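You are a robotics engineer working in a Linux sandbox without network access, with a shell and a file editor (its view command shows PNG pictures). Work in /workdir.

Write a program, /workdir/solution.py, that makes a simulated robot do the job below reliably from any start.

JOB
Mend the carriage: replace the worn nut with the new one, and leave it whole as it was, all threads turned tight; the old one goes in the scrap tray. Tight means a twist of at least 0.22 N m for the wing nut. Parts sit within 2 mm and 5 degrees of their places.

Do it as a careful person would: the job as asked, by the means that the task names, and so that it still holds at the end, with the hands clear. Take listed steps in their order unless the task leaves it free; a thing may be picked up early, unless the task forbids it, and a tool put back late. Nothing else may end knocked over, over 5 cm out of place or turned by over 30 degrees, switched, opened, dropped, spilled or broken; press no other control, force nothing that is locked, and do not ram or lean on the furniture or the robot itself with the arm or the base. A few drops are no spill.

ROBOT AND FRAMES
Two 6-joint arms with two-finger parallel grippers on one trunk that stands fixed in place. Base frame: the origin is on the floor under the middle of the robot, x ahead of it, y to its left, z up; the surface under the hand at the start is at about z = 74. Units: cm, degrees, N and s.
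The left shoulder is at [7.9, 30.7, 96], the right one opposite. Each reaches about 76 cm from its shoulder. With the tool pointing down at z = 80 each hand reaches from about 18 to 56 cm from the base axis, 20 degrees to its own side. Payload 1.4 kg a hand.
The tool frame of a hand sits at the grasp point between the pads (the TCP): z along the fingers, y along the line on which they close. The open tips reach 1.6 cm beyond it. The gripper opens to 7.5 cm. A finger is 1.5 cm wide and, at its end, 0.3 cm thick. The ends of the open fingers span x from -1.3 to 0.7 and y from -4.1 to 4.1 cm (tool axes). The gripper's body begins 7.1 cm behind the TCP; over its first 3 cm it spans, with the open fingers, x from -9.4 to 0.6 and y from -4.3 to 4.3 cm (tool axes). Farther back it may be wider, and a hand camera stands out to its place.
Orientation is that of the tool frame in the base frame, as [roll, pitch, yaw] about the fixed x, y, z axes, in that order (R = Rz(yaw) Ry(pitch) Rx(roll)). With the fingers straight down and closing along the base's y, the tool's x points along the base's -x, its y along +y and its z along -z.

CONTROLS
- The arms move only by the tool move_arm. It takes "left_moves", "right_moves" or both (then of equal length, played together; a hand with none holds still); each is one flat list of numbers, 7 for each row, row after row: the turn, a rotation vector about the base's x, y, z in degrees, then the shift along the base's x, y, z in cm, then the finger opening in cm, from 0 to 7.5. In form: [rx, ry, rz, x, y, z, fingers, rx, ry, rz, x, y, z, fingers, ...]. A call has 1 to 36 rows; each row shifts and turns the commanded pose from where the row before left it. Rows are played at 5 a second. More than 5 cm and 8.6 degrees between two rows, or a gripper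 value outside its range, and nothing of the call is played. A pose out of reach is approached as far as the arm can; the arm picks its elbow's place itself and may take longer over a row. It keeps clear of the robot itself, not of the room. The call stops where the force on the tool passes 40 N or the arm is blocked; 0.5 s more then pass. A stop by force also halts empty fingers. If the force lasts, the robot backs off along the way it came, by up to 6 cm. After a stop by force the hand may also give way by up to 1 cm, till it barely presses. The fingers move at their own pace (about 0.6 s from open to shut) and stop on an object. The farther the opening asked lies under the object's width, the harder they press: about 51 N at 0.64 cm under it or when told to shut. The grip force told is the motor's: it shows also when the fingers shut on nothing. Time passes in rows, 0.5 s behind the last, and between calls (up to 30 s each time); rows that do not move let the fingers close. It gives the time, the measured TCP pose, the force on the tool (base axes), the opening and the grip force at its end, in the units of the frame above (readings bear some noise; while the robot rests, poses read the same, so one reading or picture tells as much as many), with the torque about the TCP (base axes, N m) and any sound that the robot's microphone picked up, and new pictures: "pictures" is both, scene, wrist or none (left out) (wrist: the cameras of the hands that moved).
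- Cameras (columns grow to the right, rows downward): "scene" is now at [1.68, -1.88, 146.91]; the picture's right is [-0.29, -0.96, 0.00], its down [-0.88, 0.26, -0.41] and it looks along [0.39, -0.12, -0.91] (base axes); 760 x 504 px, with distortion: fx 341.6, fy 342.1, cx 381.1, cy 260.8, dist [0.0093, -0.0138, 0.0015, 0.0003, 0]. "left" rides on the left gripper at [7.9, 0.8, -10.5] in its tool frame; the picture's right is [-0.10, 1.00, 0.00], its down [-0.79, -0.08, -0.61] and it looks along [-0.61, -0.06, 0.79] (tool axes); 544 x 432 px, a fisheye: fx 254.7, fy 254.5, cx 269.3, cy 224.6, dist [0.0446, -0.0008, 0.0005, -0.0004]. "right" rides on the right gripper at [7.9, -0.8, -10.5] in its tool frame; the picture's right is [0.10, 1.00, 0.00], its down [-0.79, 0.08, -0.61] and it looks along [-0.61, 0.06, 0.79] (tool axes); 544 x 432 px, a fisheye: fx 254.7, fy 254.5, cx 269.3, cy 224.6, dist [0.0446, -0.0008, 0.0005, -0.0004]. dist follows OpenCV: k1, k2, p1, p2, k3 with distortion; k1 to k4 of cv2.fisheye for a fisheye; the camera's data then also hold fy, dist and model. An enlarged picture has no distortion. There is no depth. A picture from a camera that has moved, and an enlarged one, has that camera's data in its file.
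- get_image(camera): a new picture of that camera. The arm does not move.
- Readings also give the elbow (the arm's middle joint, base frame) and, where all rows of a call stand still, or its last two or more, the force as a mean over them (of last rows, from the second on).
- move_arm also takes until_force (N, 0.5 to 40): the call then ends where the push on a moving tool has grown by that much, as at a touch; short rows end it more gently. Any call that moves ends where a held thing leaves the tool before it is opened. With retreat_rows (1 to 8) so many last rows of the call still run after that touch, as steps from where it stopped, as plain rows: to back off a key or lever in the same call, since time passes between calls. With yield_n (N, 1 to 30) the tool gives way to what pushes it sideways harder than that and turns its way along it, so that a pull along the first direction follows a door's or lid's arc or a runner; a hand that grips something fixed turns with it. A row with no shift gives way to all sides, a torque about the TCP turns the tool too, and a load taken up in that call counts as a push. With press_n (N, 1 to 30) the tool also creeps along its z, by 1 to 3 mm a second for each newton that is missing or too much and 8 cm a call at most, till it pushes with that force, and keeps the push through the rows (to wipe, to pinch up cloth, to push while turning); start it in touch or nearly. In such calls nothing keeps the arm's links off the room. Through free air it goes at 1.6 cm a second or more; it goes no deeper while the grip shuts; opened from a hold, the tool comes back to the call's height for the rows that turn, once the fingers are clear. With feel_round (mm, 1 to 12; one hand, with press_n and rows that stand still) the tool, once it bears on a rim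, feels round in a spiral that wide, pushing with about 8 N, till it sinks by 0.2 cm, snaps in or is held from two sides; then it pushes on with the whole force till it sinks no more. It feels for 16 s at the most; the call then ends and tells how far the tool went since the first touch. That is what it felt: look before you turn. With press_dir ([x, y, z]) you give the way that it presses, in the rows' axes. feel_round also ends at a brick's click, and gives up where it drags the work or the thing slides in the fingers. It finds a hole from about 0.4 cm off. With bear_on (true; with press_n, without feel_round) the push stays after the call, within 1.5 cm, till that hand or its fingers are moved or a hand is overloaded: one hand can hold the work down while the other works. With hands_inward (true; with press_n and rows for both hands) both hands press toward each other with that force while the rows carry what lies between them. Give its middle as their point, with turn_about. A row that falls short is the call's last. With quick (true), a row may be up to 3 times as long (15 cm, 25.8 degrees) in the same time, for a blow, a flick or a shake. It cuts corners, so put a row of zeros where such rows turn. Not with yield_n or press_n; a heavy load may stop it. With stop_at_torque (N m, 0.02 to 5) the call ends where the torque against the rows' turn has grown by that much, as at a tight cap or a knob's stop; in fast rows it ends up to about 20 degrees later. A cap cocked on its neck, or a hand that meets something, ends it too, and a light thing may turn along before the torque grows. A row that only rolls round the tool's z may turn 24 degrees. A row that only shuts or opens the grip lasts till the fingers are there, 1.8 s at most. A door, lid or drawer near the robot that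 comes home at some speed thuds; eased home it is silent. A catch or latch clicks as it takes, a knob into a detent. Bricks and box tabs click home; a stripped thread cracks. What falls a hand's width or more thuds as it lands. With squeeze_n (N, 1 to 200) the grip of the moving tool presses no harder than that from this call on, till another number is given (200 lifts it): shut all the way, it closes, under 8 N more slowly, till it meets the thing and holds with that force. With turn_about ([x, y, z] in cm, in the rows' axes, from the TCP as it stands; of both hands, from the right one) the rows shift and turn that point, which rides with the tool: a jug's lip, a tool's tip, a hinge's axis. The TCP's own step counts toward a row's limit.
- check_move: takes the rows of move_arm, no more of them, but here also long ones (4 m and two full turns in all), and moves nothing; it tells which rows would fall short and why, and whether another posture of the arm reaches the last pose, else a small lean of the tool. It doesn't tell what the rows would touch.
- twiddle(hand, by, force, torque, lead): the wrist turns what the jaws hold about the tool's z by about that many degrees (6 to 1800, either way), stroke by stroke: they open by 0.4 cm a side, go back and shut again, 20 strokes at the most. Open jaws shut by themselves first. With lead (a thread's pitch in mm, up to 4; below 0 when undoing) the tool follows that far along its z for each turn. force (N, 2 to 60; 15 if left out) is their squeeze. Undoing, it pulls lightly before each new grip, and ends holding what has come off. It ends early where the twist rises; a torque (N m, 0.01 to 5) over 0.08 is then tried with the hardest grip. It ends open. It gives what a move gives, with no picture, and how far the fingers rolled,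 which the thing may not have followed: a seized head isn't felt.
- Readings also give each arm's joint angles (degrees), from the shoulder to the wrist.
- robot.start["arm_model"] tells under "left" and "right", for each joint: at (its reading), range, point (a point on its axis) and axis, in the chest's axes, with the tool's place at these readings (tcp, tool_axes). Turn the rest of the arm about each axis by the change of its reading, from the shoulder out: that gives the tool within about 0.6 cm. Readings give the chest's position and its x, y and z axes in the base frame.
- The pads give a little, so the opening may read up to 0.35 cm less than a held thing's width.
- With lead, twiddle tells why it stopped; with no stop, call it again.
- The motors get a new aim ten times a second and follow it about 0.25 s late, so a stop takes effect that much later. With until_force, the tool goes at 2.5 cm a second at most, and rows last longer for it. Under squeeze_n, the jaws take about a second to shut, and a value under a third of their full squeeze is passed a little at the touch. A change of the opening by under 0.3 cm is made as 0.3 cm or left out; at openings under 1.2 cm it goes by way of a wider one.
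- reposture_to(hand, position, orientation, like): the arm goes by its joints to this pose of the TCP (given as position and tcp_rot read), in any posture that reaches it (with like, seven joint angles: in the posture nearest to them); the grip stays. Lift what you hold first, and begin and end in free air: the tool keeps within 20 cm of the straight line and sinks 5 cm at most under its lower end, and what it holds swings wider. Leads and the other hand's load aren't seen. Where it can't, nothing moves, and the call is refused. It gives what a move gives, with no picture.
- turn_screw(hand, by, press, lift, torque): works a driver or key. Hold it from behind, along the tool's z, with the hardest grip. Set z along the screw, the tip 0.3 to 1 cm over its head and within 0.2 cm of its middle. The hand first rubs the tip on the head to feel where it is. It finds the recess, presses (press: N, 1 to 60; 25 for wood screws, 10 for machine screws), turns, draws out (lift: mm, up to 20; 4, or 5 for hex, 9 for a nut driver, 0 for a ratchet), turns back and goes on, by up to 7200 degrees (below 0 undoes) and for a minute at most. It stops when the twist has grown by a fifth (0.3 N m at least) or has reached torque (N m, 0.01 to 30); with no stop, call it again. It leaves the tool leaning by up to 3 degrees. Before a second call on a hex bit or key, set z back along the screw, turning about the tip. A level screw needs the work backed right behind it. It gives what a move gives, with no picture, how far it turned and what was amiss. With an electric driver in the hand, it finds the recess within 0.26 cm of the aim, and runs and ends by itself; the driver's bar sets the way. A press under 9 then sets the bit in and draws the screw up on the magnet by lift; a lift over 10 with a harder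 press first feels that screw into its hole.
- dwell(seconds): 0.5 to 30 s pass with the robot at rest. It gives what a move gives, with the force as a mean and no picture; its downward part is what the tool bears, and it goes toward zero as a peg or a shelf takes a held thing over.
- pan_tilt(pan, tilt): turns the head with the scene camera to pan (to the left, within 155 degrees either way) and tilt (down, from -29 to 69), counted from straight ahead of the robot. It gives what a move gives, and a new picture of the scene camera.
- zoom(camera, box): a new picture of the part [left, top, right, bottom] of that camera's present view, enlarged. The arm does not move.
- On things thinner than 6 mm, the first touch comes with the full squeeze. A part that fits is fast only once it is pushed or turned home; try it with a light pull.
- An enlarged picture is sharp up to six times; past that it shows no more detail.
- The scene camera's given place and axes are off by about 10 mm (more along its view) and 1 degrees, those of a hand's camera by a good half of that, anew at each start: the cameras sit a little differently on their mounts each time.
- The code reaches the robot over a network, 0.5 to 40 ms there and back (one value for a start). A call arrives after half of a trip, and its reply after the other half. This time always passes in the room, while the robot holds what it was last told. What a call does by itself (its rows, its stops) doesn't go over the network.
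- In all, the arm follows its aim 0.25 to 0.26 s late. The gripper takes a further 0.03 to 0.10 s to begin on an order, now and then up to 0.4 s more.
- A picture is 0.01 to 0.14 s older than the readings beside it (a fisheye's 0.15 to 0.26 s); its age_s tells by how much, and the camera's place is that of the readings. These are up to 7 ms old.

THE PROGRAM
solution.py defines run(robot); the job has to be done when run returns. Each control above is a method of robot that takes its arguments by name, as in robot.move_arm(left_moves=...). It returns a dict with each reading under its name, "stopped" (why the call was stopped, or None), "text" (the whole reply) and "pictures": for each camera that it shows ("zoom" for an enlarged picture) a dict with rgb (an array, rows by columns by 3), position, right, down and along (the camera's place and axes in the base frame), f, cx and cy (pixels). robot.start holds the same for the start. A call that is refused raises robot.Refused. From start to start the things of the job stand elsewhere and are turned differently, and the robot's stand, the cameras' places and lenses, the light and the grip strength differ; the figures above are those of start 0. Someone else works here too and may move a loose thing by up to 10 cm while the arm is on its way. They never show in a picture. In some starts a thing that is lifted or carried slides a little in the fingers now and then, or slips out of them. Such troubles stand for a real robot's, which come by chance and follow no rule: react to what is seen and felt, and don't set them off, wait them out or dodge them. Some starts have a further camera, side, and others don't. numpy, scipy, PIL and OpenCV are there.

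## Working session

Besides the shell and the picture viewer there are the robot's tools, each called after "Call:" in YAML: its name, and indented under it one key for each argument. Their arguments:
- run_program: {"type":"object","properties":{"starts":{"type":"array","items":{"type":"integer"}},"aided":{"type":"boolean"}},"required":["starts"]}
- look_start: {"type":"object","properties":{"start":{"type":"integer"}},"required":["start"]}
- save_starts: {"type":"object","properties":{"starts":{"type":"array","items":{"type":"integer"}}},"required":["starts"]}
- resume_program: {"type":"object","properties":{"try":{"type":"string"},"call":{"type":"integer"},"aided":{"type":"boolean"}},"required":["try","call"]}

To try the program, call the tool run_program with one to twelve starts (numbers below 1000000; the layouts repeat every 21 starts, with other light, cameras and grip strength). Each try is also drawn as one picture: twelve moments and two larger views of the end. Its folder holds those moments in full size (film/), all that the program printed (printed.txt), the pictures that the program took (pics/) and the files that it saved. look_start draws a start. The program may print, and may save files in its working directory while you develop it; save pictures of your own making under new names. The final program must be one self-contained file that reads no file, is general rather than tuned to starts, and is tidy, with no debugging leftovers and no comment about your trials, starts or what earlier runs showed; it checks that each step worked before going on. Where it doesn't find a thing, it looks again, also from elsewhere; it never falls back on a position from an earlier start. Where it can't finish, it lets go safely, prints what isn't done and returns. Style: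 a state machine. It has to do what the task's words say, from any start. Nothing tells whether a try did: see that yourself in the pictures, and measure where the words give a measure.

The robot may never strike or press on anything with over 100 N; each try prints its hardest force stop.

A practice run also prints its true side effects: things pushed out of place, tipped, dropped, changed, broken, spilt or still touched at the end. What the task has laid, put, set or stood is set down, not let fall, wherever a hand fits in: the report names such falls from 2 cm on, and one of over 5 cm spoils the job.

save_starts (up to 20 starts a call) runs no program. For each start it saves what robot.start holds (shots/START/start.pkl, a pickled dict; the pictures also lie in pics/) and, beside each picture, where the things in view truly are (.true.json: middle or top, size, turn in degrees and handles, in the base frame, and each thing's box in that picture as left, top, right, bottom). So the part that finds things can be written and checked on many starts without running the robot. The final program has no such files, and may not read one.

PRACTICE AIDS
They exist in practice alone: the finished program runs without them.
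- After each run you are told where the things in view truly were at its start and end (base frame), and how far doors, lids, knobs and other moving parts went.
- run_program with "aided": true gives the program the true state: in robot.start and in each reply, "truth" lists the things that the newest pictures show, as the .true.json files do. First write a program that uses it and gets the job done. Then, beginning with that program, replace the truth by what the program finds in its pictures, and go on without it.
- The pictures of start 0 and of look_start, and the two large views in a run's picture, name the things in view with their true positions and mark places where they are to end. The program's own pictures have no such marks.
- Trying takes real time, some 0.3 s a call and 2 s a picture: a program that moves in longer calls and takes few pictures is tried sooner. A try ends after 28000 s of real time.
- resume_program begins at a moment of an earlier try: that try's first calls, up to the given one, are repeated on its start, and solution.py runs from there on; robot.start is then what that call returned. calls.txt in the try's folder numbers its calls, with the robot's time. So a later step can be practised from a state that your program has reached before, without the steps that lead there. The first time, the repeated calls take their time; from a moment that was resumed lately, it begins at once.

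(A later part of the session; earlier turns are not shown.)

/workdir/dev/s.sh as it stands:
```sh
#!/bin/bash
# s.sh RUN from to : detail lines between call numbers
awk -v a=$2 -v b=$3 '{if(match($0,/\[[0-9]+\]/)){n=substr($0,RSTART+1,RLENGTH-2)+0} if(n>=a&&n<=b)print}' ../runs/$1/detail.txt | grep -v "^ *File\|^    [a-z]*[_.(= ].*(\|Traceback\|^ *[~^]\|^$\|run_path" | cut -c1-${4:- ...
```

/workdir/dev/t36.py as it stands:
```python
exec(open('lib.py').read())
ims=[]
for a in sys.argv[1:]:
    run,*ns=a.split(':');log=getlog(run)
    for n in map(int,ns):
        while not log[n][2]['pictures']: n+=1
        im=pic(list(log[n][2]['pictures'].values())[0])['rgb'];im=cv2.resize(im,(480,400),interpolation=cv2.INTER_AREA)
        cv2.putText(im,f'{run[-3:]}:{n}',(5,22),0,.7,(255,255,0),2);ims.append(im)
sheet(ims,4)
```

Call:
run_program:
  starts: [303,305,308,309,311,314,317,318]
  aided: true

```text
start 303: the program ran to its end; ended at 5389 s after 4293 calls; force stops 0; side effects: carriage keeper is still touched; picture: runs/064_start303/film.png
truly, at the start (base frame, cm): new nut middle [40.8, 19.6, 76.0], turned 40.0 degrees; keeper plate middle [53.5, 17.0, 78.4], turned -90.0 degrees; wing nut middle [53.5, 23.4, 79.9], turned -90.0 degrees; wing nut middle [53.5, 10.6, 79.9], turned -90.0 degrees; worn nut middle [53.5, 17.0, 79.2], turned -90.0 degrees; scrap tray top [56.0, -19.0, 74.4], turned -93.0 degrees; scrap tray middle [56.0, -19.0, 75.4], turned -93.0 degrees
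truly, at the end (base frame, cm): new nut middle [53.5, 17.0, 79.2], turned 90.0 degrees; keeper plate middle [29.2, 42.5, 94.4], turned -1.0 degrees; wing nut middle [49.2, 33.4, 75.1], turned 6.0 degrees; wing nut middle [40.0, 7.1, 74.7], turned -85.0 degrees; worn nut middle [56.6, -18.9, 76.4], turned -82.0 degrees; scrap tray top [56.0, -19.0, 74.4], turned -93.0 degrees; scrap tray middle [56.0, -19.0, 75.4], turned -93.0 degrees
on its way down 1101
  setback in recover the keeper plate met something on its way down 1123
  setback in recover the keeper plate met something on its way down 1144
  setback in recover the keeper plate met something on its way down 1166
  setback the keeper plate is not where it was 1174
  setback in recover the keeper plate was not found 1267
  setback in recover the keeper plate was not found 1366
  setback in recover the keeper plate was not found 1463
  setback in recover the keeper plate was not found 1559
  setback the keeper plate is not where it was 1563
  setback in recover the keeper plate was not found 1658
  setback in recover the keeper plate was not found 1755
  setback in recover the keeper plate was not found 1852
  setback in recover the keeper plate was not found 1948
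  setback the keeper plate is not where it was 1954
  setback in recover the keeper plate was not found 2048
  setback in recover the keeper plate was not found 2144
  setback in recover the keeper plate was not found 2243
  setback in recover the keeper plate was not found 2341
  setback in step the keeper plate is not where it was 2345
  setback in recover the keeper plate was not found 2440
  setback in recover the keeper plate was not found 2536
  setback in recover the keeper plate was not found 2632
  setback in recover the keeper plate was not found 2729
  setback in step the keeper plate is not where it was 2733
  setback in recover the keeper plate was not found 2828
  setback in recover the keeper plate was not found 2925
  setback in recover the keeper plate was not found 3022
  setback in recover the keeper plate was not found 3119
  setback in step the keeper plate is not where it was 3123
  setback in recover the keeper plate was not found 3219
  setback in recover the keeper plate was not found 3316
  setback in recover the keeper plate was not found 3414
  setback in recover the keeper plate was not found 3514
  setback the wing nut cannot be reached 3514
  setback in recover the keeper plate was not found 3614
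  setback in recover the keeper plate was not found 3712
  setback in recover the keeper plate was not found 3809
  setback in recover the keeper plate was not found 3907
  setback the wing nut cannot be reached 3907
  setback in recover the keeper plate was not found 4003
  setback in recover the keeper plate was not found 4099
  setback in recover the keeper plate was not found 4196
  setback in recover the keeper plate was not found 4293
STOPPED

start 305: the program ran to its end; ended at 2303 s after 1569 calls; force stops 0; side effects: none; picture: runs/064_start305/film.png
truly, at the start (base frame, cm): new nut middle [34.2, 20.6, 76.0], turned 153.0 degrees; keeper plate middle [53.5, 17.0, 78.4], turned -90.0 degrees; wing nut middle [53.5, 23.4, 79.9], turned -90.0 degrees; wing nut middle [53.5, 10.6, 79.9], turned -90.0 degrees; worn nut middle [53.5, 17.0, 79.2], turned -90.0 degrees; scrap tray top [56.0, -19.0, 74.4], turned -93.0 degrees; scrap tray middle [56.0, -19.0, 75.4], turned -93.0 degrees
truly, at the end (base frame, cm): new nut middle [53.5, 16.9, 79.2], turned 90.0 degrees; keeper plate middle [52.9, 17.0, 80.9], turned -90.0 degrees; wing nut middle [42.4, 26.8, 75.1], turned 1.0 degrees; wing nut middle [35.2, 12.2, 75.1], turned -4.0 degrees; worn nut middle [56.5, -18.9, 76.4], turned -82.0 degrees; scrap tray top [56.0, -19.0, 74.4], turned -93.0 degrees; leaflet middle [84.5, 9.1, 87.3], turned -103.0 degrees; scrap tray middle [56.0, -19.0, 75.4], turned -93.0 degrees
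OK   worn nut 525..536 from [-2.28 -1.11  6.35] h0.0 t2.0 | [-0.08  0.03  3.31] h-0.4 t0.1
OK   worn nut 560..577 from [-9.58  0.31  5.02] h-0.4 t2.0 | [-8.49 -1.07  0.  ] h-90.4 t0.0
OK   worn nut 601..655 from [-8.51 -1.19  6.43] h-90.7 t1.3 | [-8.23  1.31  2.14] h-165.7 t98.1 > [-20.08  12.74   0.  ] h157.3 t0.0
OK   new nut 749..765 from [-4.84  0.89  5.95] h18.2 t1.1 | [-8.83  1.6   0.  ] h25.1 t0.0
OK   new nut 783..869 from [-5.1   1.04  6.69] h18.6 t1.8 | [-8.99  1.81  2.51] h39.8 t101.7 > [-25.97   4.38   2.49] h-38.1 t104.0 > [-18.72 -30.64   0.  ] h-176.8 t0.0
OK   new nut 888..935 from [-3.5  -7.42  9.06] h-179.4 t2.4 | [-11.21  -5.15   2.37] h-45.4 t102.4 > [-26.6    4.23   0.  ] h-110.8 t0.0
OK   new nut 951..1013 from [-0.37 -0.15  5.84] h-3.3 t1.6 | [-9.76  1.24  2.64] h-5.2 t103.2 > [-26.46   4.17   0.  ] h-93.2 t0.0
  setback in step the wing nut has been moved 1032
  setback in recover the wing nut is not where it was 1105
  setback in recover the wing nut is not where it was 1135
  setback in recover the wing nut is not where it was 1223
  setback in recover the wing nut is not where it was 1242
OK   keeper plate 1320..1381 from [-8.71  1.13  4.97] h-0.1 t2.1 | [-8.32  1.1   0.  ] h-6.5 t0.0
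OK   keeper plate 1431..1473 from [-0.43 -0.72  9.61] h-0.2 t1.4 | [-7.07 -1.44  0.68] h-4.5 t12.7
  setback in recover the keeper plate is not where it was 1517
  setback in recover the keeper plate is not where it was 1536
  setback in recover the keeper plate is not where it was 1554
  setback in recover the keeper plate cannot be reached 1569
FAIL keeper plate 1496..1569 from [-2.44 -0.87  9.18] h-0.2 t1.3 | [ 1.95 -7.33  5.11] h47.4 t42.0 > [ 2.79 -7.28  4.28] h56.8 t45.7 > [ 2.71 -7.24  4.29] h57.0 t46.3 > [2.08 6.7  4.39] h125.9 t46.2
STOPPED

start 308: the program ran to its end; ended at 1638 s after 1159 calls; force stops 0; side effects: none; picture: runs/064_start308/film.png
truly, at the start (base frame, cm): new nut middle [47.1, 25.3, 76.0], turned -157.0 degrees; keeper plate middle [48.5, 2.0, 78.4], turned -90.0 degrees; wing nut middle [48.5, 8.4, 79.9], turned -90.0 degrees; wing nut middle [48.5, -4.4, 79.9], turned -90.0 degrees; worn nut middle [48.5, 2.0, 79.2], turned -90.0 degrees; scrap tray top [51.0, -34.0, 74.4], turned -93.0 degrees; scrap tray middle [51.0, -34.0, 75.4], turned -93.0 degrees
truly, at the end (base frame, cm): new nut middle [48.5, 2.0, 79.2], turned 90.0 degrees; keeper plate middle [46.9, 1.9, 80.4], turned -84.0 degrees; wing nut middle [35.6, 9.2, 75.1], turned -43.0 degrees; wing nut middle [37.4, 20.0, 75.1], turned 11.0 degrees; worn nut middle [51.9, -34.1, 76.4], turned -49.0 degrees; scrap tray top [51.0, -34.0, 74.4], turned -93.0 degrees; leaflet middle [76.2, -8.6, 87.3], turned -90.0 degrees; scrap tray middle [51.0, -34.0, 75.4], turned -93.0 degrees
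OK   worn nut 385..396 from [-4.72 -0.34  6.63] h0.5 t2.2 | [-0.44 -0.09  3.49] h-9.9 t11.2
OK   worn nut 456..508 from [-9.2  -2.67  4.32] h-10.0 t0.9 | [-13.42   3.88   2.79] h-20.7 t104.4 > [-10.96  14.07   0.  ] h101.1 t0.0
  setback in recover the worn nut slipped out of the fingers 566
OK   worn nut 532..622 from [-9.61  2.97  5.43] h101.2 t1.2 | [-8.27 -5.96  2.49] h-154.7 t103.1 > [-8.56 -5.98  2.6 ] h-152.3 t104.1 > [-10.98  14.83   0.  ] h5.0 t0.0
OK   new nut 685..701 from [-5.41  5.1   7.6 ] h-13.0 t2.0 | [-8.34  7.86  0.  ] h-18.5 t0.0
OK   new nut 722..737 from [-2.91  2.92  8.65] h-8.4 t2.0 | [-8.57  6.28  0.  ] h-6.9 t0.0
OK   new nut 754..765 from [-3.04  2.29  8.52] h-2.9 t2.1 | [-7.8  -3.61  0.  ] h33.0 t0.0
  setback in recover the wing nut has been moved 818
OK   new nut 784..860 from [-3.32 -2.54  6.93] h16.5 t2.6 | [-5.51 -4.26  0.42] h10.4 t24.6
OK   keeper plate 937..983 from [-2.87  0.08  9.1 ] h-0.2 t0.7 | [-6.4  -0.23  0.71] h-1.9 t17.5
OK   keeper plate 1002..1010 from [-0.4  -0.76  9.65] h0.2 t1.0 | [-7.96 -2.47  0.  ] h4.0 t0.0
OK   keeper plate 1068..1120 from [-0.26 -0.6   9.68] h0.2 t1.2 | [-7.3  -0.76  0.57] h0.6 t13.9
  setback in recover the keeper plate cannot be reached 1156
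  setback in recover the keeper plate cannot be reached 1157
  setback in recover the keeper plate cannot be reached 1158
  setback in recover the keeper plate cannot be reached 1159
FAIL keeper plate 1141..1159 from [ 0.35 -0.49  9.8 ] h-0.3 t1.6 | [ 0.7  -6.92  5.92] h43.2 t50.5
STOPPED

start 309: the program ran to its end; ended at 2852 s after 1907 calls; force stops 0; side effects: none; picture: runs/064_start309/film.png
truly, at the start (base frame, cm): new nut middle [39.9, 21.7, 76.0], turned 148.0 degrees; keeper plate middle [53.5, 7.0, 78.4], turned -90.0 degrees; wing nut middle [53.5, 13.4, 79.9], turned -90.0 degrees; wing nut middle [53.5, 0.6, 79.9], turned -90.0 degrees; worn nut middle [53.5, 7.0, 79.2], turned -90.0 degrees; scrap tray top [56.0, -29.0, 74.4], turned -93.0 degrees; scrap tray middle [56.0, -29.0, 75.4], turned -93.0 degrees
truly, at the end (base frame, cm): new nut middle [53.5, 7.0, 79.2], turned 90.0 degrees; keeper plate middle [53.5, 7.0, 78.4], turned -90.0 degrees; wing nut middle [33.7, 12.8, 75.0], turned -48.0 degrees; wing nut middle [32.4, 11.4, 74.8], turned 114.0 degrees; worn nut middle [56.4, -29.1, 76.4], turned -137.0 degrees; scrap tray top [56.0, -29.0, 74.4], turned -93.0 degrees; scrap tray middle [56.0, -29.0, 75.4], turned -93.0 degrees
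OK   worn nut 497..513 from [-2.78 -1.21  6.48] h-0.1 t2.1 | [-0.24  0.29  4.31] h-83.8 t11.3
OK   worn nut 572..622 from [-4.83 -1.31  6.31] h-91.6 t1.4 | [-1.48 -0.4   4.03] h5.3 t0.2
OK   worn nut 648..703 from [-5.22  1.85  6.48] h5.0 t2.4 | [-2.32  0.8   4.03] h-85.5 t0.1
OK   new nut 764..781 from [-7.17  4.14  6.42] h18.2 t2.5 | [-9.6   5.97  0.  ] h20.5 t0.0
  setback the new nut is not where it was 786
OK   new nut 819..870 from [0.83 0.42 7.42] h1.3 t2.8 | [-1.72  3.06  4.  ] h4.2 t0.3
OK   new nut 893..948 from [-2.03 -7.56  9.28] h-7.8 t3.0 | [-4.47 -9.5   1.2 ] h-13.1 t0.3
OK   keeper plate 1028..1036 from [-8.22 -3.2   6.38] h-0.3 t1.3 | [-8.36 -2.26 -0.  ] h0.4 t0.1
OK   keeper plate 1093..1146 from [-9.39  2.82  4.07] h-0.0 t0.4 | [-7.31  2.17  0.57] h0.0 t14.3
OK   keeper plate 1170..1178 from [-7.44  1.62  8.78] h-0.1 t0.7 | [-13.51   1.97   0.  ] h-5.2 t0.0
OK   keeper plate 1195..1203 from [-1.23 -0.23  9.55] h-1.0 t1.4 | [-9.23  1.59  0.  ] h-3.6 t0.0
  setback the left arm was stopped: stopped in row 7 (left hand): the held thing left the tool; the commanded pose is now the measured one 1222
recover: the keeper plate slipped out of the fingers
OK   keeper plate 1254..1299 from [-4.55  0.68  9.03] h-0.0 t0.4 | [-6.69  0.92  0.68] h-2.2 t13.8
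  setback in recover the wing nut is not where it was 1388
  setback in recover the wing nut was not found 1687
  setback in recover the wing nut was not found 1810
  setback in recover the wing nut was not found 1907
FAIL wing nut 1371..1907 from [0.23 6.51 8.05] h-102.5 t0.9 | [-15.91  -8.85   1.33] h-47.1 t140.6 > [-15.92  -8.85   1.21] h-84.0 t119.7 > [-1.95 13.82  1.29] h78.2 t119.8
STOPPED

start 311: the program ran to its end; ended at 2719 s after 1827 calls; force stops 0; side effects: none; picture: runs/064_start311/film.png
truly, at the start (base frame, cm): new nut middle [53.1, 32.8, 76.0], turned 135.0 degrees; keeper plate middle [53.5, 12.0, 78.4], turned -90.0 degrees; wing nut middle [53.5, 18.4, 79.9], turned -90.0 degrees; wing nut middle [53.5, 5.6, 79.9], turned -90.0 degrees; worn nut middle [53.5, 12.0, 79.2], turned -90.0 degrees; scrap tray top [56.0, -24.0, 74.4], turned -93.0 degrees; scrap tray middle [56.0, -24.0, 75.4], turned -93.0 degrees
truly, at the end (base frame, cm): new nut middle [53.5, 12.0, 79.2], turned 90.0 degrees; keeper plate middle [43.9, 7.9, 74.4], turned -76.0 degrees; wing nut middle [29.2, 17.1, 75.1], turned -92.0 degrees; wing nut middle [38.6, 21.7, 75.1], turned 163.0 degrees; worn nut middle [56.1, -24.1, 76.4], turned 172.0 degrees; scrap tray top [56.0, -24.0, 74.4], turned -93.0 degrees; scrap tray middle [56.0, -24.0, 75.4], turned -93.0 degrees; leaflet middle [74.1, 12.6, 87.3], turned -78.0 degrees
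OK   worn nut 482..536 from [-6.79  2.67  6.31] h0.1 t1.4 | [-2.54  0.7   3.99] h-53.8 t0.7
OK   worn nut 563..574 from [-3.13 -0.54  6.37] h-54.2 t1.4 | [-0.2   0.01  3.62] h0.2 t11.3
OK   worn nut 632..693 from [-8.61 -1.12  6.09] h-7.4 t1.1 | [-6.17 -4.52  2.38] h-86.3 t100.2 > [-25.57   1.27   0.  ] h-176.7 t0.0
OK   new nut 751..812 from [-0.86  1.47  8.86] h3.1 t2.4 | [-5.64  4.42  0.32] h-0.3 t25.3
OK   new nut 829..883 from [-1.44  2.67  8.33] h1.4 t2.4 | [-4.14  5.98  1.15] h-176.7 t0.1
OK   new nut 902..955 from [-1.44  2.86  8.27] h-178.2 t2.6 | [-4.32  5.92  1.12] h-176.5 t0.1
OK   new nut 974..1022 from [-3.82  5.66  8.24] h-176.2 t2.5 | [-7.91  9.06  2.37] h-140.8 t102.1 > [-25.52   2.14   0.  ] h140.2 t0.0
OK   keeper plate 1083..1129 from [-2.37 -0.48  9.13] h0.4 t0.9 | [-11.22  -0.7    0.79] h-2.9 t6.4
OK   keeper plate 1154..1205 from [-8.28  2.18  7.08] h0.0 t0.5 | [-7.86  1.74  0.57] h-4.9 t11.4
OK   keeper plate 1229..1237 from [-9.03  2.97  4.14] h0.2 t0.2 | [-8.15  2.97 -0.03] h-0.1 t0.1
OK   keeper plate 1288..1296 from [-7.38 -2.86  8.46] h-0.2 t1.1 | [-9.77 -4.02 -0.  ] h14.6 t0.1
  setback the keeper plate cannot be reached 1296
  setback the keeper plate cannot be reached 1297
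  setback in step the keeper plate cannot be reached 1298
  setback in step the keeper plate cannot be reached 1299
  setback in step the keeper plate cannot be reached 1300
  setback the wing nut is not where it was 1308
  setback in recover the grip on the wing nut missed 1390
  setback in recover the grip on the wing nut missed 1470
  setback in recover the wing nut is not where it was 1571
  setback in recover the grip on the wing nut missed 1706
  setback in recover the wing nut has been moved 1738
  setback in recover the left arm was stopped: stopped in row 2 (left hand): the held thing left the tool; the commanded pose is now the measured one 1813
OK   wing nut 1677..1827 from [-7.05 -6.96  4.09] h65.3 t0.2 | [-10.44  -0.77   1.46] h-32.4 t89.5 > [-11.21  -1.25   0.7 ] h-82.7 t0.4
STOPPED

start 314: the program ran to its end; ended at 2162 s after 1539 calls; force stops 0; side effects: none; picture: runs/064_start314/film.png
truly, at the start (base frame, cm): new nut middle [43.0, 28.6, 76.0], turned -119.0 degrees; keeper plate middle [48.5, 2.0, 78.4], turned -90.0 degrees; wing nut middle [48.5, 8.4, 79.9], turned -90.0 degrees; wing nut middle [48.5, -4.4, 79.9], turned -90.0 degrees; worn nut middle [48.5, 2.0, 79.2], turned -90.0 degrees; scrap tray top [51.0, -34.0, 74.4], turned -93.0 degrees; scrap tray middle [51.0, -34.0, 75.4], turned -93.0 degrees
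truly, at the end (base frame, cm): 
OK   worn nut 390..467 from [-6.48 -1.03  6.5 ] h-0.2 t2.2 | [-13.49  -0.15   2.83] h-14.3 t108.2 > [-13.82  16.23   2.27] h-93.3 t97.3 > [-19.5   10.42   0.  ] h-179.5 t0.0
OK   worn nut 487..498 from [-2.98 -0.75  6.41] h-171.7 t1.2 | [-0.32  0.12  3.56] h-5.1 t10.4
OK   worn nut 563..612 from [-6.85 -0.99  6.66] h-5.0 t1.1 | [-8.38 -0.29  2.91] h-80.4 t108.6 > [-13.77  14.74   0.  ] h-105.0 t0.0
OK   new nut 670..798 from [0.71 0.12 6.42] h-0.2 t1.7 | [-8.44  5.76  2.35] h-135.0 t87.8 > [-13.36  14.81   0.  ] h-78.5 t0.0
OK   new nut 813..878 from [-0.38  0.41  5.99] h-2.2 t1.3 | [-5.45  3.98  0.34] h2.0 t26.6
OK   new nut 897..974 from [0.11 1.34 8.34] h0.5 t2.1 | [-13.85  16.17   2.21] h-29.5 t96.9 > [-20.91  11.18   0.  ] h-99.4 t0.0
OK   new nut 996..1051 from [-6.32  3.75  7.29] h-163.6 t3.2 | [-8.81  3.32  0.53] h-159.7 t13.3
  setback the left arm was stopped: stopped in row 5 (left hand): the held thing left the tool; the commanded pose is now the measured one 1121
recover: the keeper plate slipped out of the fingers
  setback the left arm was stopped: stopped in row 8 (left hand): the held thing left the tool; the commanded pose is now the measured one 1144
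recover: the keeper plate slipped out of the fingers
OK   keeper plate 1210..1253 from [-3.91 -1.59  9.66] h0.1 t1.3 | [-7.17 -2.62  0.59] h0.3 t15.0
OK   keeper plate 1278..1286 from [-8.49  2.23  4.09] h-0.4 t3.1 | [-8.17  2.43  0.  ] h-0.5 t0.0
OK   keeper plate 1355..1399 from [-7.9   0.79  7.73] h-0.6 t1.6 | [-6.57  1.15  0.64] h-0.3 t17.0
OK   keeper plate 1417..1425 from [-0.32 -0.32  9.59] h0.5 t1.2 | [-10.53  -0.83   0.  ] h-4.6 t0.0
  setback in step the left arm was stopped: stopped in row 5 (left hand): the held thing left the tool; the commanded pose is now the measured one 1444
recover: the keeper plate slipped out of the fingers
  setback in recover the wing nut cannot be reached 1536
  setback in recover the wing nut cannot be reached 1537
  setback in recover the wing nut cannot be reached 1538
  setback in recover the wing nut cannot be reached 1539
FAIL wing nut 1527..1539 from [ 0.06 -6.94  7.82] h104.4 t0.7 | [-0.18 -8.97  1.07] h106.5 t3.7
STOPPED

start 317: the program ran to its end; ended at 2220 s after 1642 calls; force stops 0; side effects: none; picture: runs/064_start317/film.png
truly, at the start (base frame, cm): new nut middle [63.4, 18.3, 76.0], turned -161.0 degrees; keeper plate middle [48.5, -3.0, 78.4], turned -90.0 degrees; wing nut middle [48.5, 3.4, 79.9], turned -90.0 degrees; wing nut middle [48.5, -9.4, 79.9], turned -90.0 degrees; worn nut middle [48.5, -3.0, 79.2], turned -90.0 degrees; scrap tray top [51.0, -39.0, 74.4], turned -93.0 degrees; scrap tray middle [51.0, -39.0, 75.4], turned -93.0 degrees
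truly, at the end (base frame, cm): new nut middle [48.5, -2.9, 79.2], turned 89.0 degrees; keeper plate middle [48.4, -3.0, 78.4], turned -90.0 degrees; wing nut middle [47.8, 13.9, 75.1], turned 9.0 degrees; wing nut middle [30.0, -11.2, 75.1], turned -171.0 degrees; worn nut middle [51.5, -40.4, 76.4], turned -18.0 degrees; scrap tray top [51.0, -40.3, 74.4], turned -94.0 degrees; scrap tray middle [51.0, -40.3, 75.4], turned -94.0 degrees; leaflet middle [80.8, -10.2, 87.3], turned -76.0 degrees
OK   worn nut 408..427 from [ 1.26 -3.47  8.41] h-4.1 t2.2 | [ 0.55 -0.12  3.92] h-30.5 t12.9
OK   worn nut 488..544 from [ 1.03 -5.06  8.66] h-37.8 t2.0 | [-0.19 -1.21  3.99] h-122.4 t19.8
OK   worn nut 570..587 from [  1.19 -13.08   8.57] h-138.8 t0.7 | [  3.39 -27.42   0.  ] h125.3 t0.0
OK   new nut 648..712 from [3.47 2.7  9.58] h-165.1 t3.4 | [4.58 6.78 1.2 ] h-153.2 t0.0
OK   new nut 732..784 from [ 1.57 -0.32  6.96] h-179.8 t3.3 | [-1.17  2.04  4.05] h-179.4 t0.2
OK   new nut 805..860 from [0.64 1.02 6.93] h-179.5 t2.7 | [-2.7   0.83  4.05] h-179.2 t0.1
OK   new nut 878..936 from [-5.02  1.01  6.47] h-178.6 t2.0 | [-8.22  0.6   0.64] h127.0 t2.7
OK   keeper plate 1008..1016 from [-3.73  2.38  9.64] h-0.3 t0.9 | [-8.31  3.23  0.  ] h-0.4 t0.0
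OK   keeper plate 1073..1129 from [-0.91  1.13  9.45] h0.1 t1.4 | [-8.45  1.68  0.57] h-13.4 t1.5
OK   keeper plate 1150..1200 from [-3.87  2.56  9.62] h-0.0 t1.4 | [-6.96  3.12  0.63] h0.7 t15.2
OK   keeper plate 1226..1234 from [-7.78 -2.4   8.75] h0.2 t0.6 | [-13.79  -1.9    0.01] h4.9 t0.0
OK   keeper plate 1251..1259 from [-0.24  0.23  9.57] h0.4 t1.0 | [-8.21  0.65  0.01] h-3.8 t0.2
  setback in recover the wing nut has been moved 1349
OK   keeper plate 1321..1390 from [-4.58  0.57  9.1 ] h0.1 t0.4 | [-6.46  1.82  0.69] h-0.3 t17.6
OK   wing nut 1479..1490 from [ 0.28 12.36  6.13] h-107.8 t0.5 | [ 0.37 13.83  0.  ] h-111.1 t0.0
OK   wing nut 1507..1642 from [0.34 7.52 7.93] h-101.4 t1.2 | [1.2  9.9  1.02] h-147.7 t3.6
STOPPED

start 318: the program ran to its end; ended at 1833 s after 1275 calls; force stops 0; side effects: none; picture: runs/064_start318/film.png
truly, at the start (base frame, cm): new nut middle [52.7, 20.8, 76.0], turned -151.0 degrees; keeper plate middle [48.5, -3.0, 78.4], turned -90.0 degrees; wing nut middle [48.5, 3.4, 79.9], turned -90.0 degrees; worn nut middle [48.5, -3.0, 79.2], turned -90.0 degrees; scrap tray top [51.0, -39.0, 74.4], turned -93.0 degrees; scrap tray middle [51.0, -39.0, 75.4], turned -93.0 degrees
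truly, at the end (base frame, cm): new nut middle [48.5, -2.9, 79.2], turned 90.0 degrees; keeper plate middle [46.9, -2.9, 80.4], turned -91.0 degrees; wing nut middle [41.5, 17.0, 75.1], turned 100.0 degrees; wing nut middle [49.1, -20.4, 75.1], turned -167.0 degrees; worn nut middle [51.3, -39.2, 76.4], turned -59.0 degrees; scrap tray top [51.0, -39.0, 74.4], turned -93.0 degrees; scrap tray middle [51.0, -39.0, 75.4], turned -93.0 degrees; leaflet middle [73.8, 8.9, 87.3], turned -107.0 degrees
OK   worn nut 405..460 from [ 1.31 -9.63  8.39] h-11.4 t1.2 | [ 0.51 -5.16  5.25] h7.1 t34.1
OK   worn nut 488..540 from [ 0.75 -5.47  8.07] h-5.5 t1.4 | [ 0.07 -2.1   4.  ] h22.5 t19.4
OK   worn nut 563..671 from [ 0.8  -3.55  8.34] h18.1 t1.4 | [-0.58  0.59  5.66] h-173.6 t87.1 > [-14.25  16.96   0.  ] h-178.8 t0.0
OK   new nut 731..785 from [2.11 7.05 8.84] h-19.0 t1.9 | [-5.68 20.58  2.26] h10.7 t96.7 > [-15.4   17.72   0.  ] h-78.3 t0.0
  setback in recover the wing nut has been moved 842
  setback in recover the left arm was stopped: stopped in row 5 (left hand): the held thing left the tool; the commanded pose is now the measured one 855
recover: the new nut slipped out of the fingers
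OK   new nut 805..883 from [-6.2   3.83  7.53] h-165.0 t3.2 | [-7.82  3.69  0.55] h-160.4 t12.7 > [-27.85  43.94   0.  ] h-169.7 t0.0
OK   new nut 938..1010 from [0.14 0.91 6.53] h-179.8 t2.2 | [-4.63  0.91  3.5 ] h179.2 t119.1 > [-13.43  17.83   0.  ] h-132.4 t0.0
  setback the right arm was stopped: stopped in row 7 (right hand): the held thing left the tool; the commanded pose is now the measured one 1030
recover: the new nut slipped out of the fingers
OK   keeper plate 1117..1159 from [0.22 0.39 9.32] h0.2 t1.2 | [-6.94 -0.47  0.67] h0.7 t14.8
  setback in recover the keeper plate is not where it was 1201
  setback in recover the keeper plate is not where it was 1221
  setback in recover the keeper plate is not where it was 1253
  setback in recover the keeper plate is not where it was 1275
FAIL keeper plate 1182..1275 from [-3.19  1.09  9.  ] h0.1 t0.6 | [0.66 7.09 5.15] h-42.4 t36.2 > [-0.09 -7.15  4.72] h25.7 t31.7 > [-0.37 -5.7   4.89] h65.7 t61.0 > [-0.93 -2.9   4.95] h-1.6 t10.9
STOPPED
```

```bash
cd /workdir/dev; head -c 2500 ../runs/064_start303/printed.txt | cut -c1-200; ./s.sh 064_start303 1040 1180 190 | grep -v "l carriage\|r carriage" | head -70
```

```text
OK   worn nut 403..420 from [-9.61  0.95  6.49] h-0.1 t1.8 | [-7.61  0.72  0.  ] h-89.3 t0.0
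OK   worn nut 444..455 from [-2.97  0.84  6.31] h-89.2 t1.1 | [-0.22  0.03  3.64] h0.1 t11.0
OK   worn nut 513..561 from [-6.99 -1.7   5.92] h-0.2 t0.4 | [-6.86  4.72  2.48] h-72.4 t102.3 > [-20.99  -0.88   0.  ] h130.4 t0.0
OK   new nut 620..637 from [-2.68  0.36  6.14] h-12.5 t1.7 | [-8.27  0.76  0.  ] h-39.7 t0.0
OK   new nut 655..731 from [ 0.06 -0.32  6.55] h-2.9 t2.2 | [-13.69   6.21   2.22] h-68.4 t96.6 > [-20.71 -28.03   0.  ] h138.5 t0.0
OK   new nut 754..766 from [-5.32 -3.89  7.15] h175.3 t2.4 | [-8.93 -7.37  0.  ] h174.6 t0.0
OK   new nut 785..862 from [-3.02 -3.55  8.7 ] h177.9 t2.0 | [-10.56   3.45   2.2 ] h19.9 t98.0 > [-18.19  -3.66   0.  ] h-52.1 t0.0
OK   keeper plate 934..942 from [-8.86  0.89  4.43] h0.1 t1.0 | [-8.55  1.06  0.  ] h0.1 t0.0
OK   keeper plate 991..1056 from [-1.58 -1.22  9.32] h0.1 t1.4 | [-11.32  -3.42   0.75] h12.4 t12.2
  setback the wing nut has been moved 1072
  setback in recover the keeper plate met something on its way down 1101
  setback in recover the keeper plate met something on its way down 1123
  setback in recover the keeper plate met something on its way down 1144
  setback in recover the keeper plate met something on its way down 1166
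  setback the keeper plate is not where it was 1174
  setback in recover the keeper plate was not found 1267
  setback in recover the keeper plate was not found 1366
  setback in recover the keeper plate was not found 1463
  setback in recover the keeper plate was not found 1559
  setback the keeper plate is not where it was 1563
  setback in recover the keeper plate was not found 1658
  setback in recover the keeper plate was not found 1755
  setback in recover the keeper plate was not found 1852
  setback in recover the keeper plate was not found 1948
  setback the keeper plate is not where it was 1954
  setback in recover the keeper plate was not found 2048
  setback in recover the keeper plate was not found 2144
  setback in recover the keeper plate was not found 2243
  setback in recover the keeper plate was not found 2341
  setback in step the keeper plate is not where it was 2345
  setback in recover the keeper plate was not found 2440
  setback in recover the keeper plate was not found 2536
  setback in recover the keeper plate was not found 2632
  setback in recover the keeper plate was not found 2729
  setback in step the keeper plate is not where it was 2733
  setback in 
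  [1041] l keeper plate 105 0.97 [-19.52  -2.65   0.52] h-0.1 t0.4 held, slid [-0.   -0.03  0.01  0.   -0.   -0.  ] [([33.9, 14.4, 75.0], -90.0, 180)]
  [1041] INSERT keeper plate [-0.35 -0.23 -0.1   0.16 -0.11  0.52] lag [-0.6  -0.88 -0.27] F [0.2, 0.1, -0.8] [([33.9, 14.4, 75.0], -90.0, 180)]
  [1050] l keeper plate 105 0.98 [-19.65  -2.53  -0.18] h-0.1 t0.3 held, slid [-0.33  0.13  0.01 -0.   -0.01  0.  ] [([33.8, 14.5, 74.4], -90.0, 180)]
  [1056] l keeper plate 135 0.99 [-19.64  -2.57   0.01] h-0.2 t0.3  [([33.8, 14.5, 74.4], -90.0, 180)]
OK   keeper plate 991..1056 from [-1.58 -1.22  9.32] h0.1 t1.4 | [-11.32  -3.42   0.75] h12.4 t12.2
PLAN keeper plate (3.8, 'left', 12, -89, '[54.6  15.05 78.  ] h1.5 t0.0')
  [1061] l keeper plate 135 0.99 [-19.65  -2.55   0.  ] h-0.2 t0.3  [([33.8, 14.5, 74.4], -90.0, 180)]
  [1064] l keeper plate 133 0.98 [-19.61  -2.48  -0.08] h0.0 t0.3  [([33.8, 14.5, 74.4], -90.0, 180)]
  [1071] l keeper plate 107 0.97 [-19.71  -2.46   0.59] h-0.1 t0.7 held, slid [-0.26  0.33 -0.04  0.   -0.   -0.  ] [([33.7, 14.6, 74.9], -90.0, 179)]
  setback the wing nut has been moved 1072
  [1076] l keeper plate 107 0.97 [-19.74  -2.48   1.51] h-0.1 t0.7 held, slid [ 0.02 -0.   -0.01 -0.    0.    0.  ] [([33.7, 14.5, 75.9], -90.0, 179)]
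  [1081] l wing nut 39 0.21 [-0.   -6.41  4.91] h72.3 t0.5  [([39.4, 7.5, 74.7], -75.0, 119)]
  [1081] l wing nut 40 0.23 [-0.16 -6.56  4.78] h73.0 t0.6  [([39.4, 7.5, 74.7], -75.0, 119)]
  [1082] l wing nut 18 0.60 [ 20.49 -34.15  -0.15] h178.8 t0.2  [([39.4, 7.5, 74.7], -75.0, 119)]
  [1083] l wing nut 61 0.30 [-15.49 -66.54   0.05] h-72.6 t0.6  [([39.4, 7.5, 74.7], -75.0, 119)]
  [1084] l wing nut 49 0.23 [-21.49 -66.43   0.09] h-91.8 t0.4  [([39.4, 7.5, 74.7], -75.0, 119)]
  [1085] l wing nut 14 0.37 [ 19.38 -32.9    1.21] h-111.4 t79.3  [([39.4, 7.5, 74.7], -75.0, 119)]
  [1086] l wing nut 128 0.62 [-15.44 -64.91   0.41] h-78.3 t16.7  [([39.4, 7.5, 74.7], -75.0, 119)]
  [1087] l wing nut 112 0.60 [-4.29 -1.89  1.11] h-171.8 t4.5  [([39.4, 7.5, 74.7], -75.0, 119)]
  [1088] l wing nut 76 0.50 [-2.76 -2.08  3.71] h-58.5 t3.9  [([39.4, 7.5, 74.7], -75.0, 119)]
  [1093] l keeper plate 107 0.97 [-12.11  -9.86   1.68] h0.8 t0.4 held, slid [ 0.12  0.07  0.05 -0.    0.    0.  ] [([41.4, 7.2, 76.1], -89.0, 179)]
  [1093] INSERT keeper plate [ 0.3  -0.2   0.76  0.26  0.37  1.68] lag [-0.71 -0.59 -0.38] F [-0.2, 0.6, -0.1] [([41.4, 7.2, 76.1], -89.0, 179)]
  [1096] l keeper plate 106 0.96 [-12.09 -10.01   1.58] h0.4 t1.0 held, slid [ 0.02  0.01  0.    0.    0.   -0.  ] [([41.5, 7.1, 76.1], -90.0, 179)]
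  [1096] INSERT keeper plate [ 0.73 -0.67  0.44  0.29  0.22  1.58] lag [-0.44 -0.38  0.89] F [-0.8, 2.7, 5.6] [([41.5, 7.1, 76.1], -90.0, 179)]
  [1101] l keeper plate 107 0.97 [-12.08 -10.07   1.45] h0.3 t1.2 held, slid [ 0.22  0.04  0.01 -0.    0.    0.  ] [([41.5, 7.1, 76.1], -90.0, 178)]
  setback in recover the keeper plate met something on its way down 1101
  [1110] l keeper plate 105 0.96 [-12.18 -10.11   2.08] h0.3 t1.1 held, slid [0.04 0.06 0.02 0.   0.   0.  ] [([41.2, 6.8, 76.4], -90.0, 179)]
  [1115] l keeper plate 105 0.96 [-12.39 -10.24   1.49] h-0.0 t0.6 held, slid [ 0.01 -0.01  0.   -0.    0.   -0.  ] [([41.1, 6.8, 75.8], -90.0, 179)]
  [1115] INSERT keeper plate [ 0.39 -0.48 -0.03 -0.02 -0.01  1.49] lag [-0.76 -0.86 -0.58] F [0.7, 0.0, -1.0] [([41.1, 6.8, 75.8], -90.0, 179)]
  [1118] l keeper plate 106 0.97 [-12.12 -10.33   1.02] h0.0 t0.6 held, slid [-0.01 -0.01  0.01 -0.   -0.    0.  ] [([41.4, 6.7, 75.5], -90.0, 179)]
  [1118] INSERT keeper plate [-0.24 -0.56  0.04  0.25 -0.09  1.02] lag [-0.51 -0.93  0.16] F [-0.3, 0.6, 2.3] [([41.4, 6.7, 75.5], -90.0, 179)]
  [1123] l keeper plate 105 0.97 [-12.11 -10.41   0.9 ] h-0.1 t0.9 held, slid [0.03 0.   0.01 0.   0.   0.  ] [([41.4, 6.7, 75.4], -90.0, 179)]
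  setback in recover the keeper plate met something on its way down 1123
  [1131] l keeper plate 105 0.96 [-12.26 -10.28   1.57] h-0.0 t0.3 held, slid [0.02 0.01 0.01 0.   0.   0.  ] [([41.2, 6.8, 75.9], -90.0, 180)]
  [1136] l keeper plate 106 0.97 [-12.25 -10.3    1.56] h-0.1 t0.3 held, slid [ 0.02  0.02 -0.   -0.    0.   -0.  ] [([41.3, 6.7, 75.9], -90.0, 180)]
  [1136] INSERT keeper plate [-0.26 -0.16 -0.06  0.12 -0.07  1.56] lag [-0.73 -0.76 -0.74] F [0.8, 0.3, -1.5] [([41.3, 6.7, 75.9], -90.0, 180)]
  [1139] l keeper plate 106 0.97 [-12.33 -10.32   1.05] h0.1 t0.7 held, slid [-0.02 -0.06  0.01  0.   -0.    0.  ] [([41.2, 6.8, 75.5], -90.0, 179)]
  [1139] INSERT keeper plate [-0.36 -0.63  0.14  0.04 -0.08  1.05] lag [-0.71 -0.83  0.02] F [-0.6, 1.3, 0.5] [([41.2, 6.8, 75.5], -90.0, 179)]
  [1144] l keeper plate 105 0.96 [-11.99 -10.48   0.9 ] h0.2 t1.1 held, slid [ 0.04  0.05  0.01  0.    0.   -0.  ] [([41.6, 6.6, 75.5], -90.0, 179)]
  setback in recover the keeper plate met something on its way down 1144
  [1152] l keeper plate 106 0.97 [-12.24 -10.34   1.66] h0.1 t0.5 held, slid [ 0.02 -0.    0.01 -0.    0.    0.  ] [([41.3, 6.7, 76.0], -90.0, 179)]
  [1157] l keeper plate 105 0.96 [-12.19 -10.32   1.62] h0.2 t0.7 held, slid [-0.02  0.01  0.01  0.   -0.    0.  ] [([41.3, 6.7, 76.0], -90.0, 179)]
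  [1157] INSERT keeper plate [-0.08 -0.72  0.15  0.18 -0.09  1.62] lag [-0.74 -0.84 -0.72] F [0.5, -0.8, -1.7] [([41.3, 6.7, 76.0], -90.0, 179)]
  [1160] l keeper plate 107 0.98 [-12.11 -10.33   1.42] h-0.0 t0.8 held, slid [ 0.03 -0.02  0.   -0.    0.   -0.  ] [([41.4, 6.6, 75.9], -90.0, 179)]
  [1160] INSERT keeper plate [-0.38 -0.71 -0.02  0.26 -0.09  1.42] lag [-0.5  -0.91  0.43] F [-1.4, 0.4, 3.1] [([41.4, 6.6, 75.9], -90.0, 179)]
  [1166] l keeper plate 105 0.96 [-12.28 -10.27   0.86] h0.0 t0.1 held, slid [ 0.01  0.02  0.   -0.   -0.    0.  ] [([41.2, 6.7, 75.4], -90.0, 180)]
  setback in recover the keeper plate met something on its way down 1166
PLAN keeper plate (3.73, 'left', 12, -89, '[54.6  15.05 78.  ] h1.5 t0.0')
  [1172] l keeper plate 106 0.97 [-12.31 -10.31   4.12] h-0.0 t0.9 held, slid [ 0.03 -0.01  0.01 -0.    0.    0.  ] [([41.2, 6.7, 78.5], -90.0, 179)]
  [1173] l keeper plate 106 0.97 [-12.31 -10.31   4.12] h-0.0 t1.0 held, slid [ 0.03  0.01  0.01 -0.    0.    0.  ] [([41.2, 6.7, 78.5], -90.0, 179)]
  [1174] l keeper plate 108 0.99 [-12.31 -10.31   4.11] h-0.0 t1.0 held, slid [ 0.05  0.03  0.   -0.    0.    0.  ] [([41.2, 6.7, 78.5], -90.0, 179)]
  setback the keeper plate is not where it was 1174
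  [1177] l keeper plate 104 0.95 [-12.27 -10.4    4.67] h-0.0 t0.9 held, slid [ 0.03 -0.07  0.02  0.    0.    0.01] [([41.3, 6.7, 79.0], -90.0, 179)]
```

```bash
cd /workdir/dev; ./s.sh 064_start305 1496 1520 190 | head -24; ./s.sh 064_start308 1141 1160 190 | head -24;  ./s.sh 064_start318 1182 1205 190 | head -24; python3 t36.py 064_start305:1502:1508 064_start308:1146:1152 064_start318:1188:1196:1245 064_start311:1294
```

```text
  [1501] l carriage 143 0.51 off [-0.08 -0.2   0.08 -0.02  0.13  0.01]
  [1502] l carriage 139 0.49 off [-0.14 -0.4   0.1  -0.02  0.13  0.01]
  [1503] l carriage 141 0.50 off [-0.14 -0.43  0.07 -0.02  0.13  0.02]
  [1505] l keeper plate 60 0.47 [-1.05 -0.09  6.28] h5.9 t5.4  [([52.9, 17.0, 80.9], -90.0, 40)]
  [1506] l keeper plate 61 0.81 [ 6.44  1.91 -0.07] h3.5 t0.6  [([52.9, 17.0, 80.9], -90.0, 40)]
  [1507] l keeper plate 53 0.61 [ 6.8  -5.38  0.09] h4.3 t0.3  [([52.9, 17.0, 80.9], -90.0, 40)]
  [1508] l keeper plate 77 0.73 [0.53 3.38 5.47] h-18.9 t57.5  [([52.9, 17.0, 80.9], -90.0, 40)]
  [1509] l keeper plate 100 0.74 [ 1.95 -7.33  5.11] h47.4 t42.0  [([52.9, 17.0, 80.9], -90.0, 40)]
  [1510] l keeper plate 67 0.78 [5.05 1.43 1.25] h5.7 t2.1  [([52.9, 17.0, 80.9], -90.0, 40)]
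  [1511] l keeper plate 71 0.61 [2.25 0.65 4.23] h5.9 t2.0  [([52.9, 17.0, 80.9], -90.0, 40)]
  [1516] r carriage 114 0.96 off [ 0.65 -0.55  0.15  0.26  0.33  0.31]
  [1517] r keeper plate 34 0.25 [ 1.53 -7.35  3.52] h51.6 t45.5  [([52.9, 17.0, 80.9], -90.0, 40)]
  setback in recover the keeper plate is not where it was 1517
  [1146] l carriage 150 0.54 off [-0.12 -0.11 -0.13 -0.02 -0.09  0.01]
  [1147] l carriage 152 0.54 off [-0.11 -0.17 -0.12 -0.02 -0.09  0.02]
  [1148] l carriage 155 0.55 off [-0.18 -0.24 -0.14 -0.01 -0.09  0.  ]
  [1150] l keeper plate 93 0.76 [-0.64 -0.4   4.46] h5.4 t5.1  [([46.9, 1.9, 80.4], -84.0, 63)]
  [1151] l keeper plate 1 0.05 [-0.06  3.48  0.02] h28.1 t0.0  [([46.9, 1.9, 80.4], -84.0, 63)]
  [1152] l keeper plate 38 0.54 [ 2.98 -9.18  0.1 ] h5.3 t0.2  [([46.9, 1.9, 80.4], -84.0, 63)]
  [1153] l keeper plate 58 0.67 [-0.66  5.48  3.92] h-58.9 t72.8  [([46.9, 1.9, 80.4], -84.0, 63)]
  [1154] l keeper plate 109 0.80 [ 0.7  -6.92  5.92] h43.2 t50.5  [([46.9, 1.9, 80.4], -84.0, 63)]
  [1155] l keeper plate 28 0.25 [  2.37 -10.56   1.36] h45.0 t1.4  [([46.9, 1.9, 80.4], -84.0, 63)]
  [1156] l keeper plate 80 0.66 [-0.34 -2.53  4.3 ] h5.5 t6.1  [([46.9, 1.9, 80.4], -84.0, 63)]
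  setback in recover the keeper plate cannot be reached 1156
  setback in recover the keeper plate cannot be reached 1157
  setback in recover the keeper plate cannot be reached 1158
  setback in recover the keeper plate cannot be reached 1159
FAIL keeper plate 1141..1159 from [ 0.35 -0.49  9.8 ] h-0.3 t1.6 | [ 0.7  -6.92  5.92] h43.2 t50.5
STOPPED
  [1187] r carriage 91 0.33 off [ 0.05  0.1  -0.03  0.03  0.02 -0.03]
  [1188] r carriage 133 0.45 off [  4.01 -10.5    1.41   0.31  -0.     0.31]
  [1190] r keeper plate 105 0.77 [-1.4   0.14  6.02] h-1.7 t12.7  [([46.9, -2.9, 80.4], -91.0, 62)]
  [1191] r keeper plate 29 0.74 [ 4.12 -2.34 -0.1 ] h-2.7 t0.5  [([46.9, -2.9, 80.4], -91.0, 62)]
  [1192] r keeper plate 38 0.57 [ 4.55  6.76 -0.22] h-1.5 t0.5  [([46.9, -2.9, 80.4], -91.0, 62)]
  [1193] r keeper plate 91 0.78 [ 1.01 -5.54  4.49] h75.8 t51.0  [([46.9, -2.9, 80.4], -91.0, 62)]
  [1194] r keeper plate 102 0.75 [0.66 7.09 5.15] h-42.4 t36.2  [([46.9, -2.9, 80.4], -91.0, 62)]
  [1195] r keeper plate 42 0.58 [3.19 6.62 1.24] h-1.0 t0.5  [([46.9, -2.9, 80.4], -91.0, 62)]
  [1196] r keeper plate 44 0.37 [0.54 2.82 4.1 ] h3.1 t5.3  [([46.9, -2.9, 80.4], -91.0, 62)]
  [1200] l carriage 93 0.85 off [-0.07  0.07 -0.03 -0.   -0.06  0.01]
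  [1201] l keeper plate 52 0.41 [0.5  5.92 5.  ] h-35.3 t43.9  [([46.9, -2.9, 80.4], -91.0, 62)]
  setback in recover the keeper plate is not where it was 1201
  [1205] l carriage 99 0.39 off [-0.18 -0.19 -0.03  0.04 -0.02  0.03]
```

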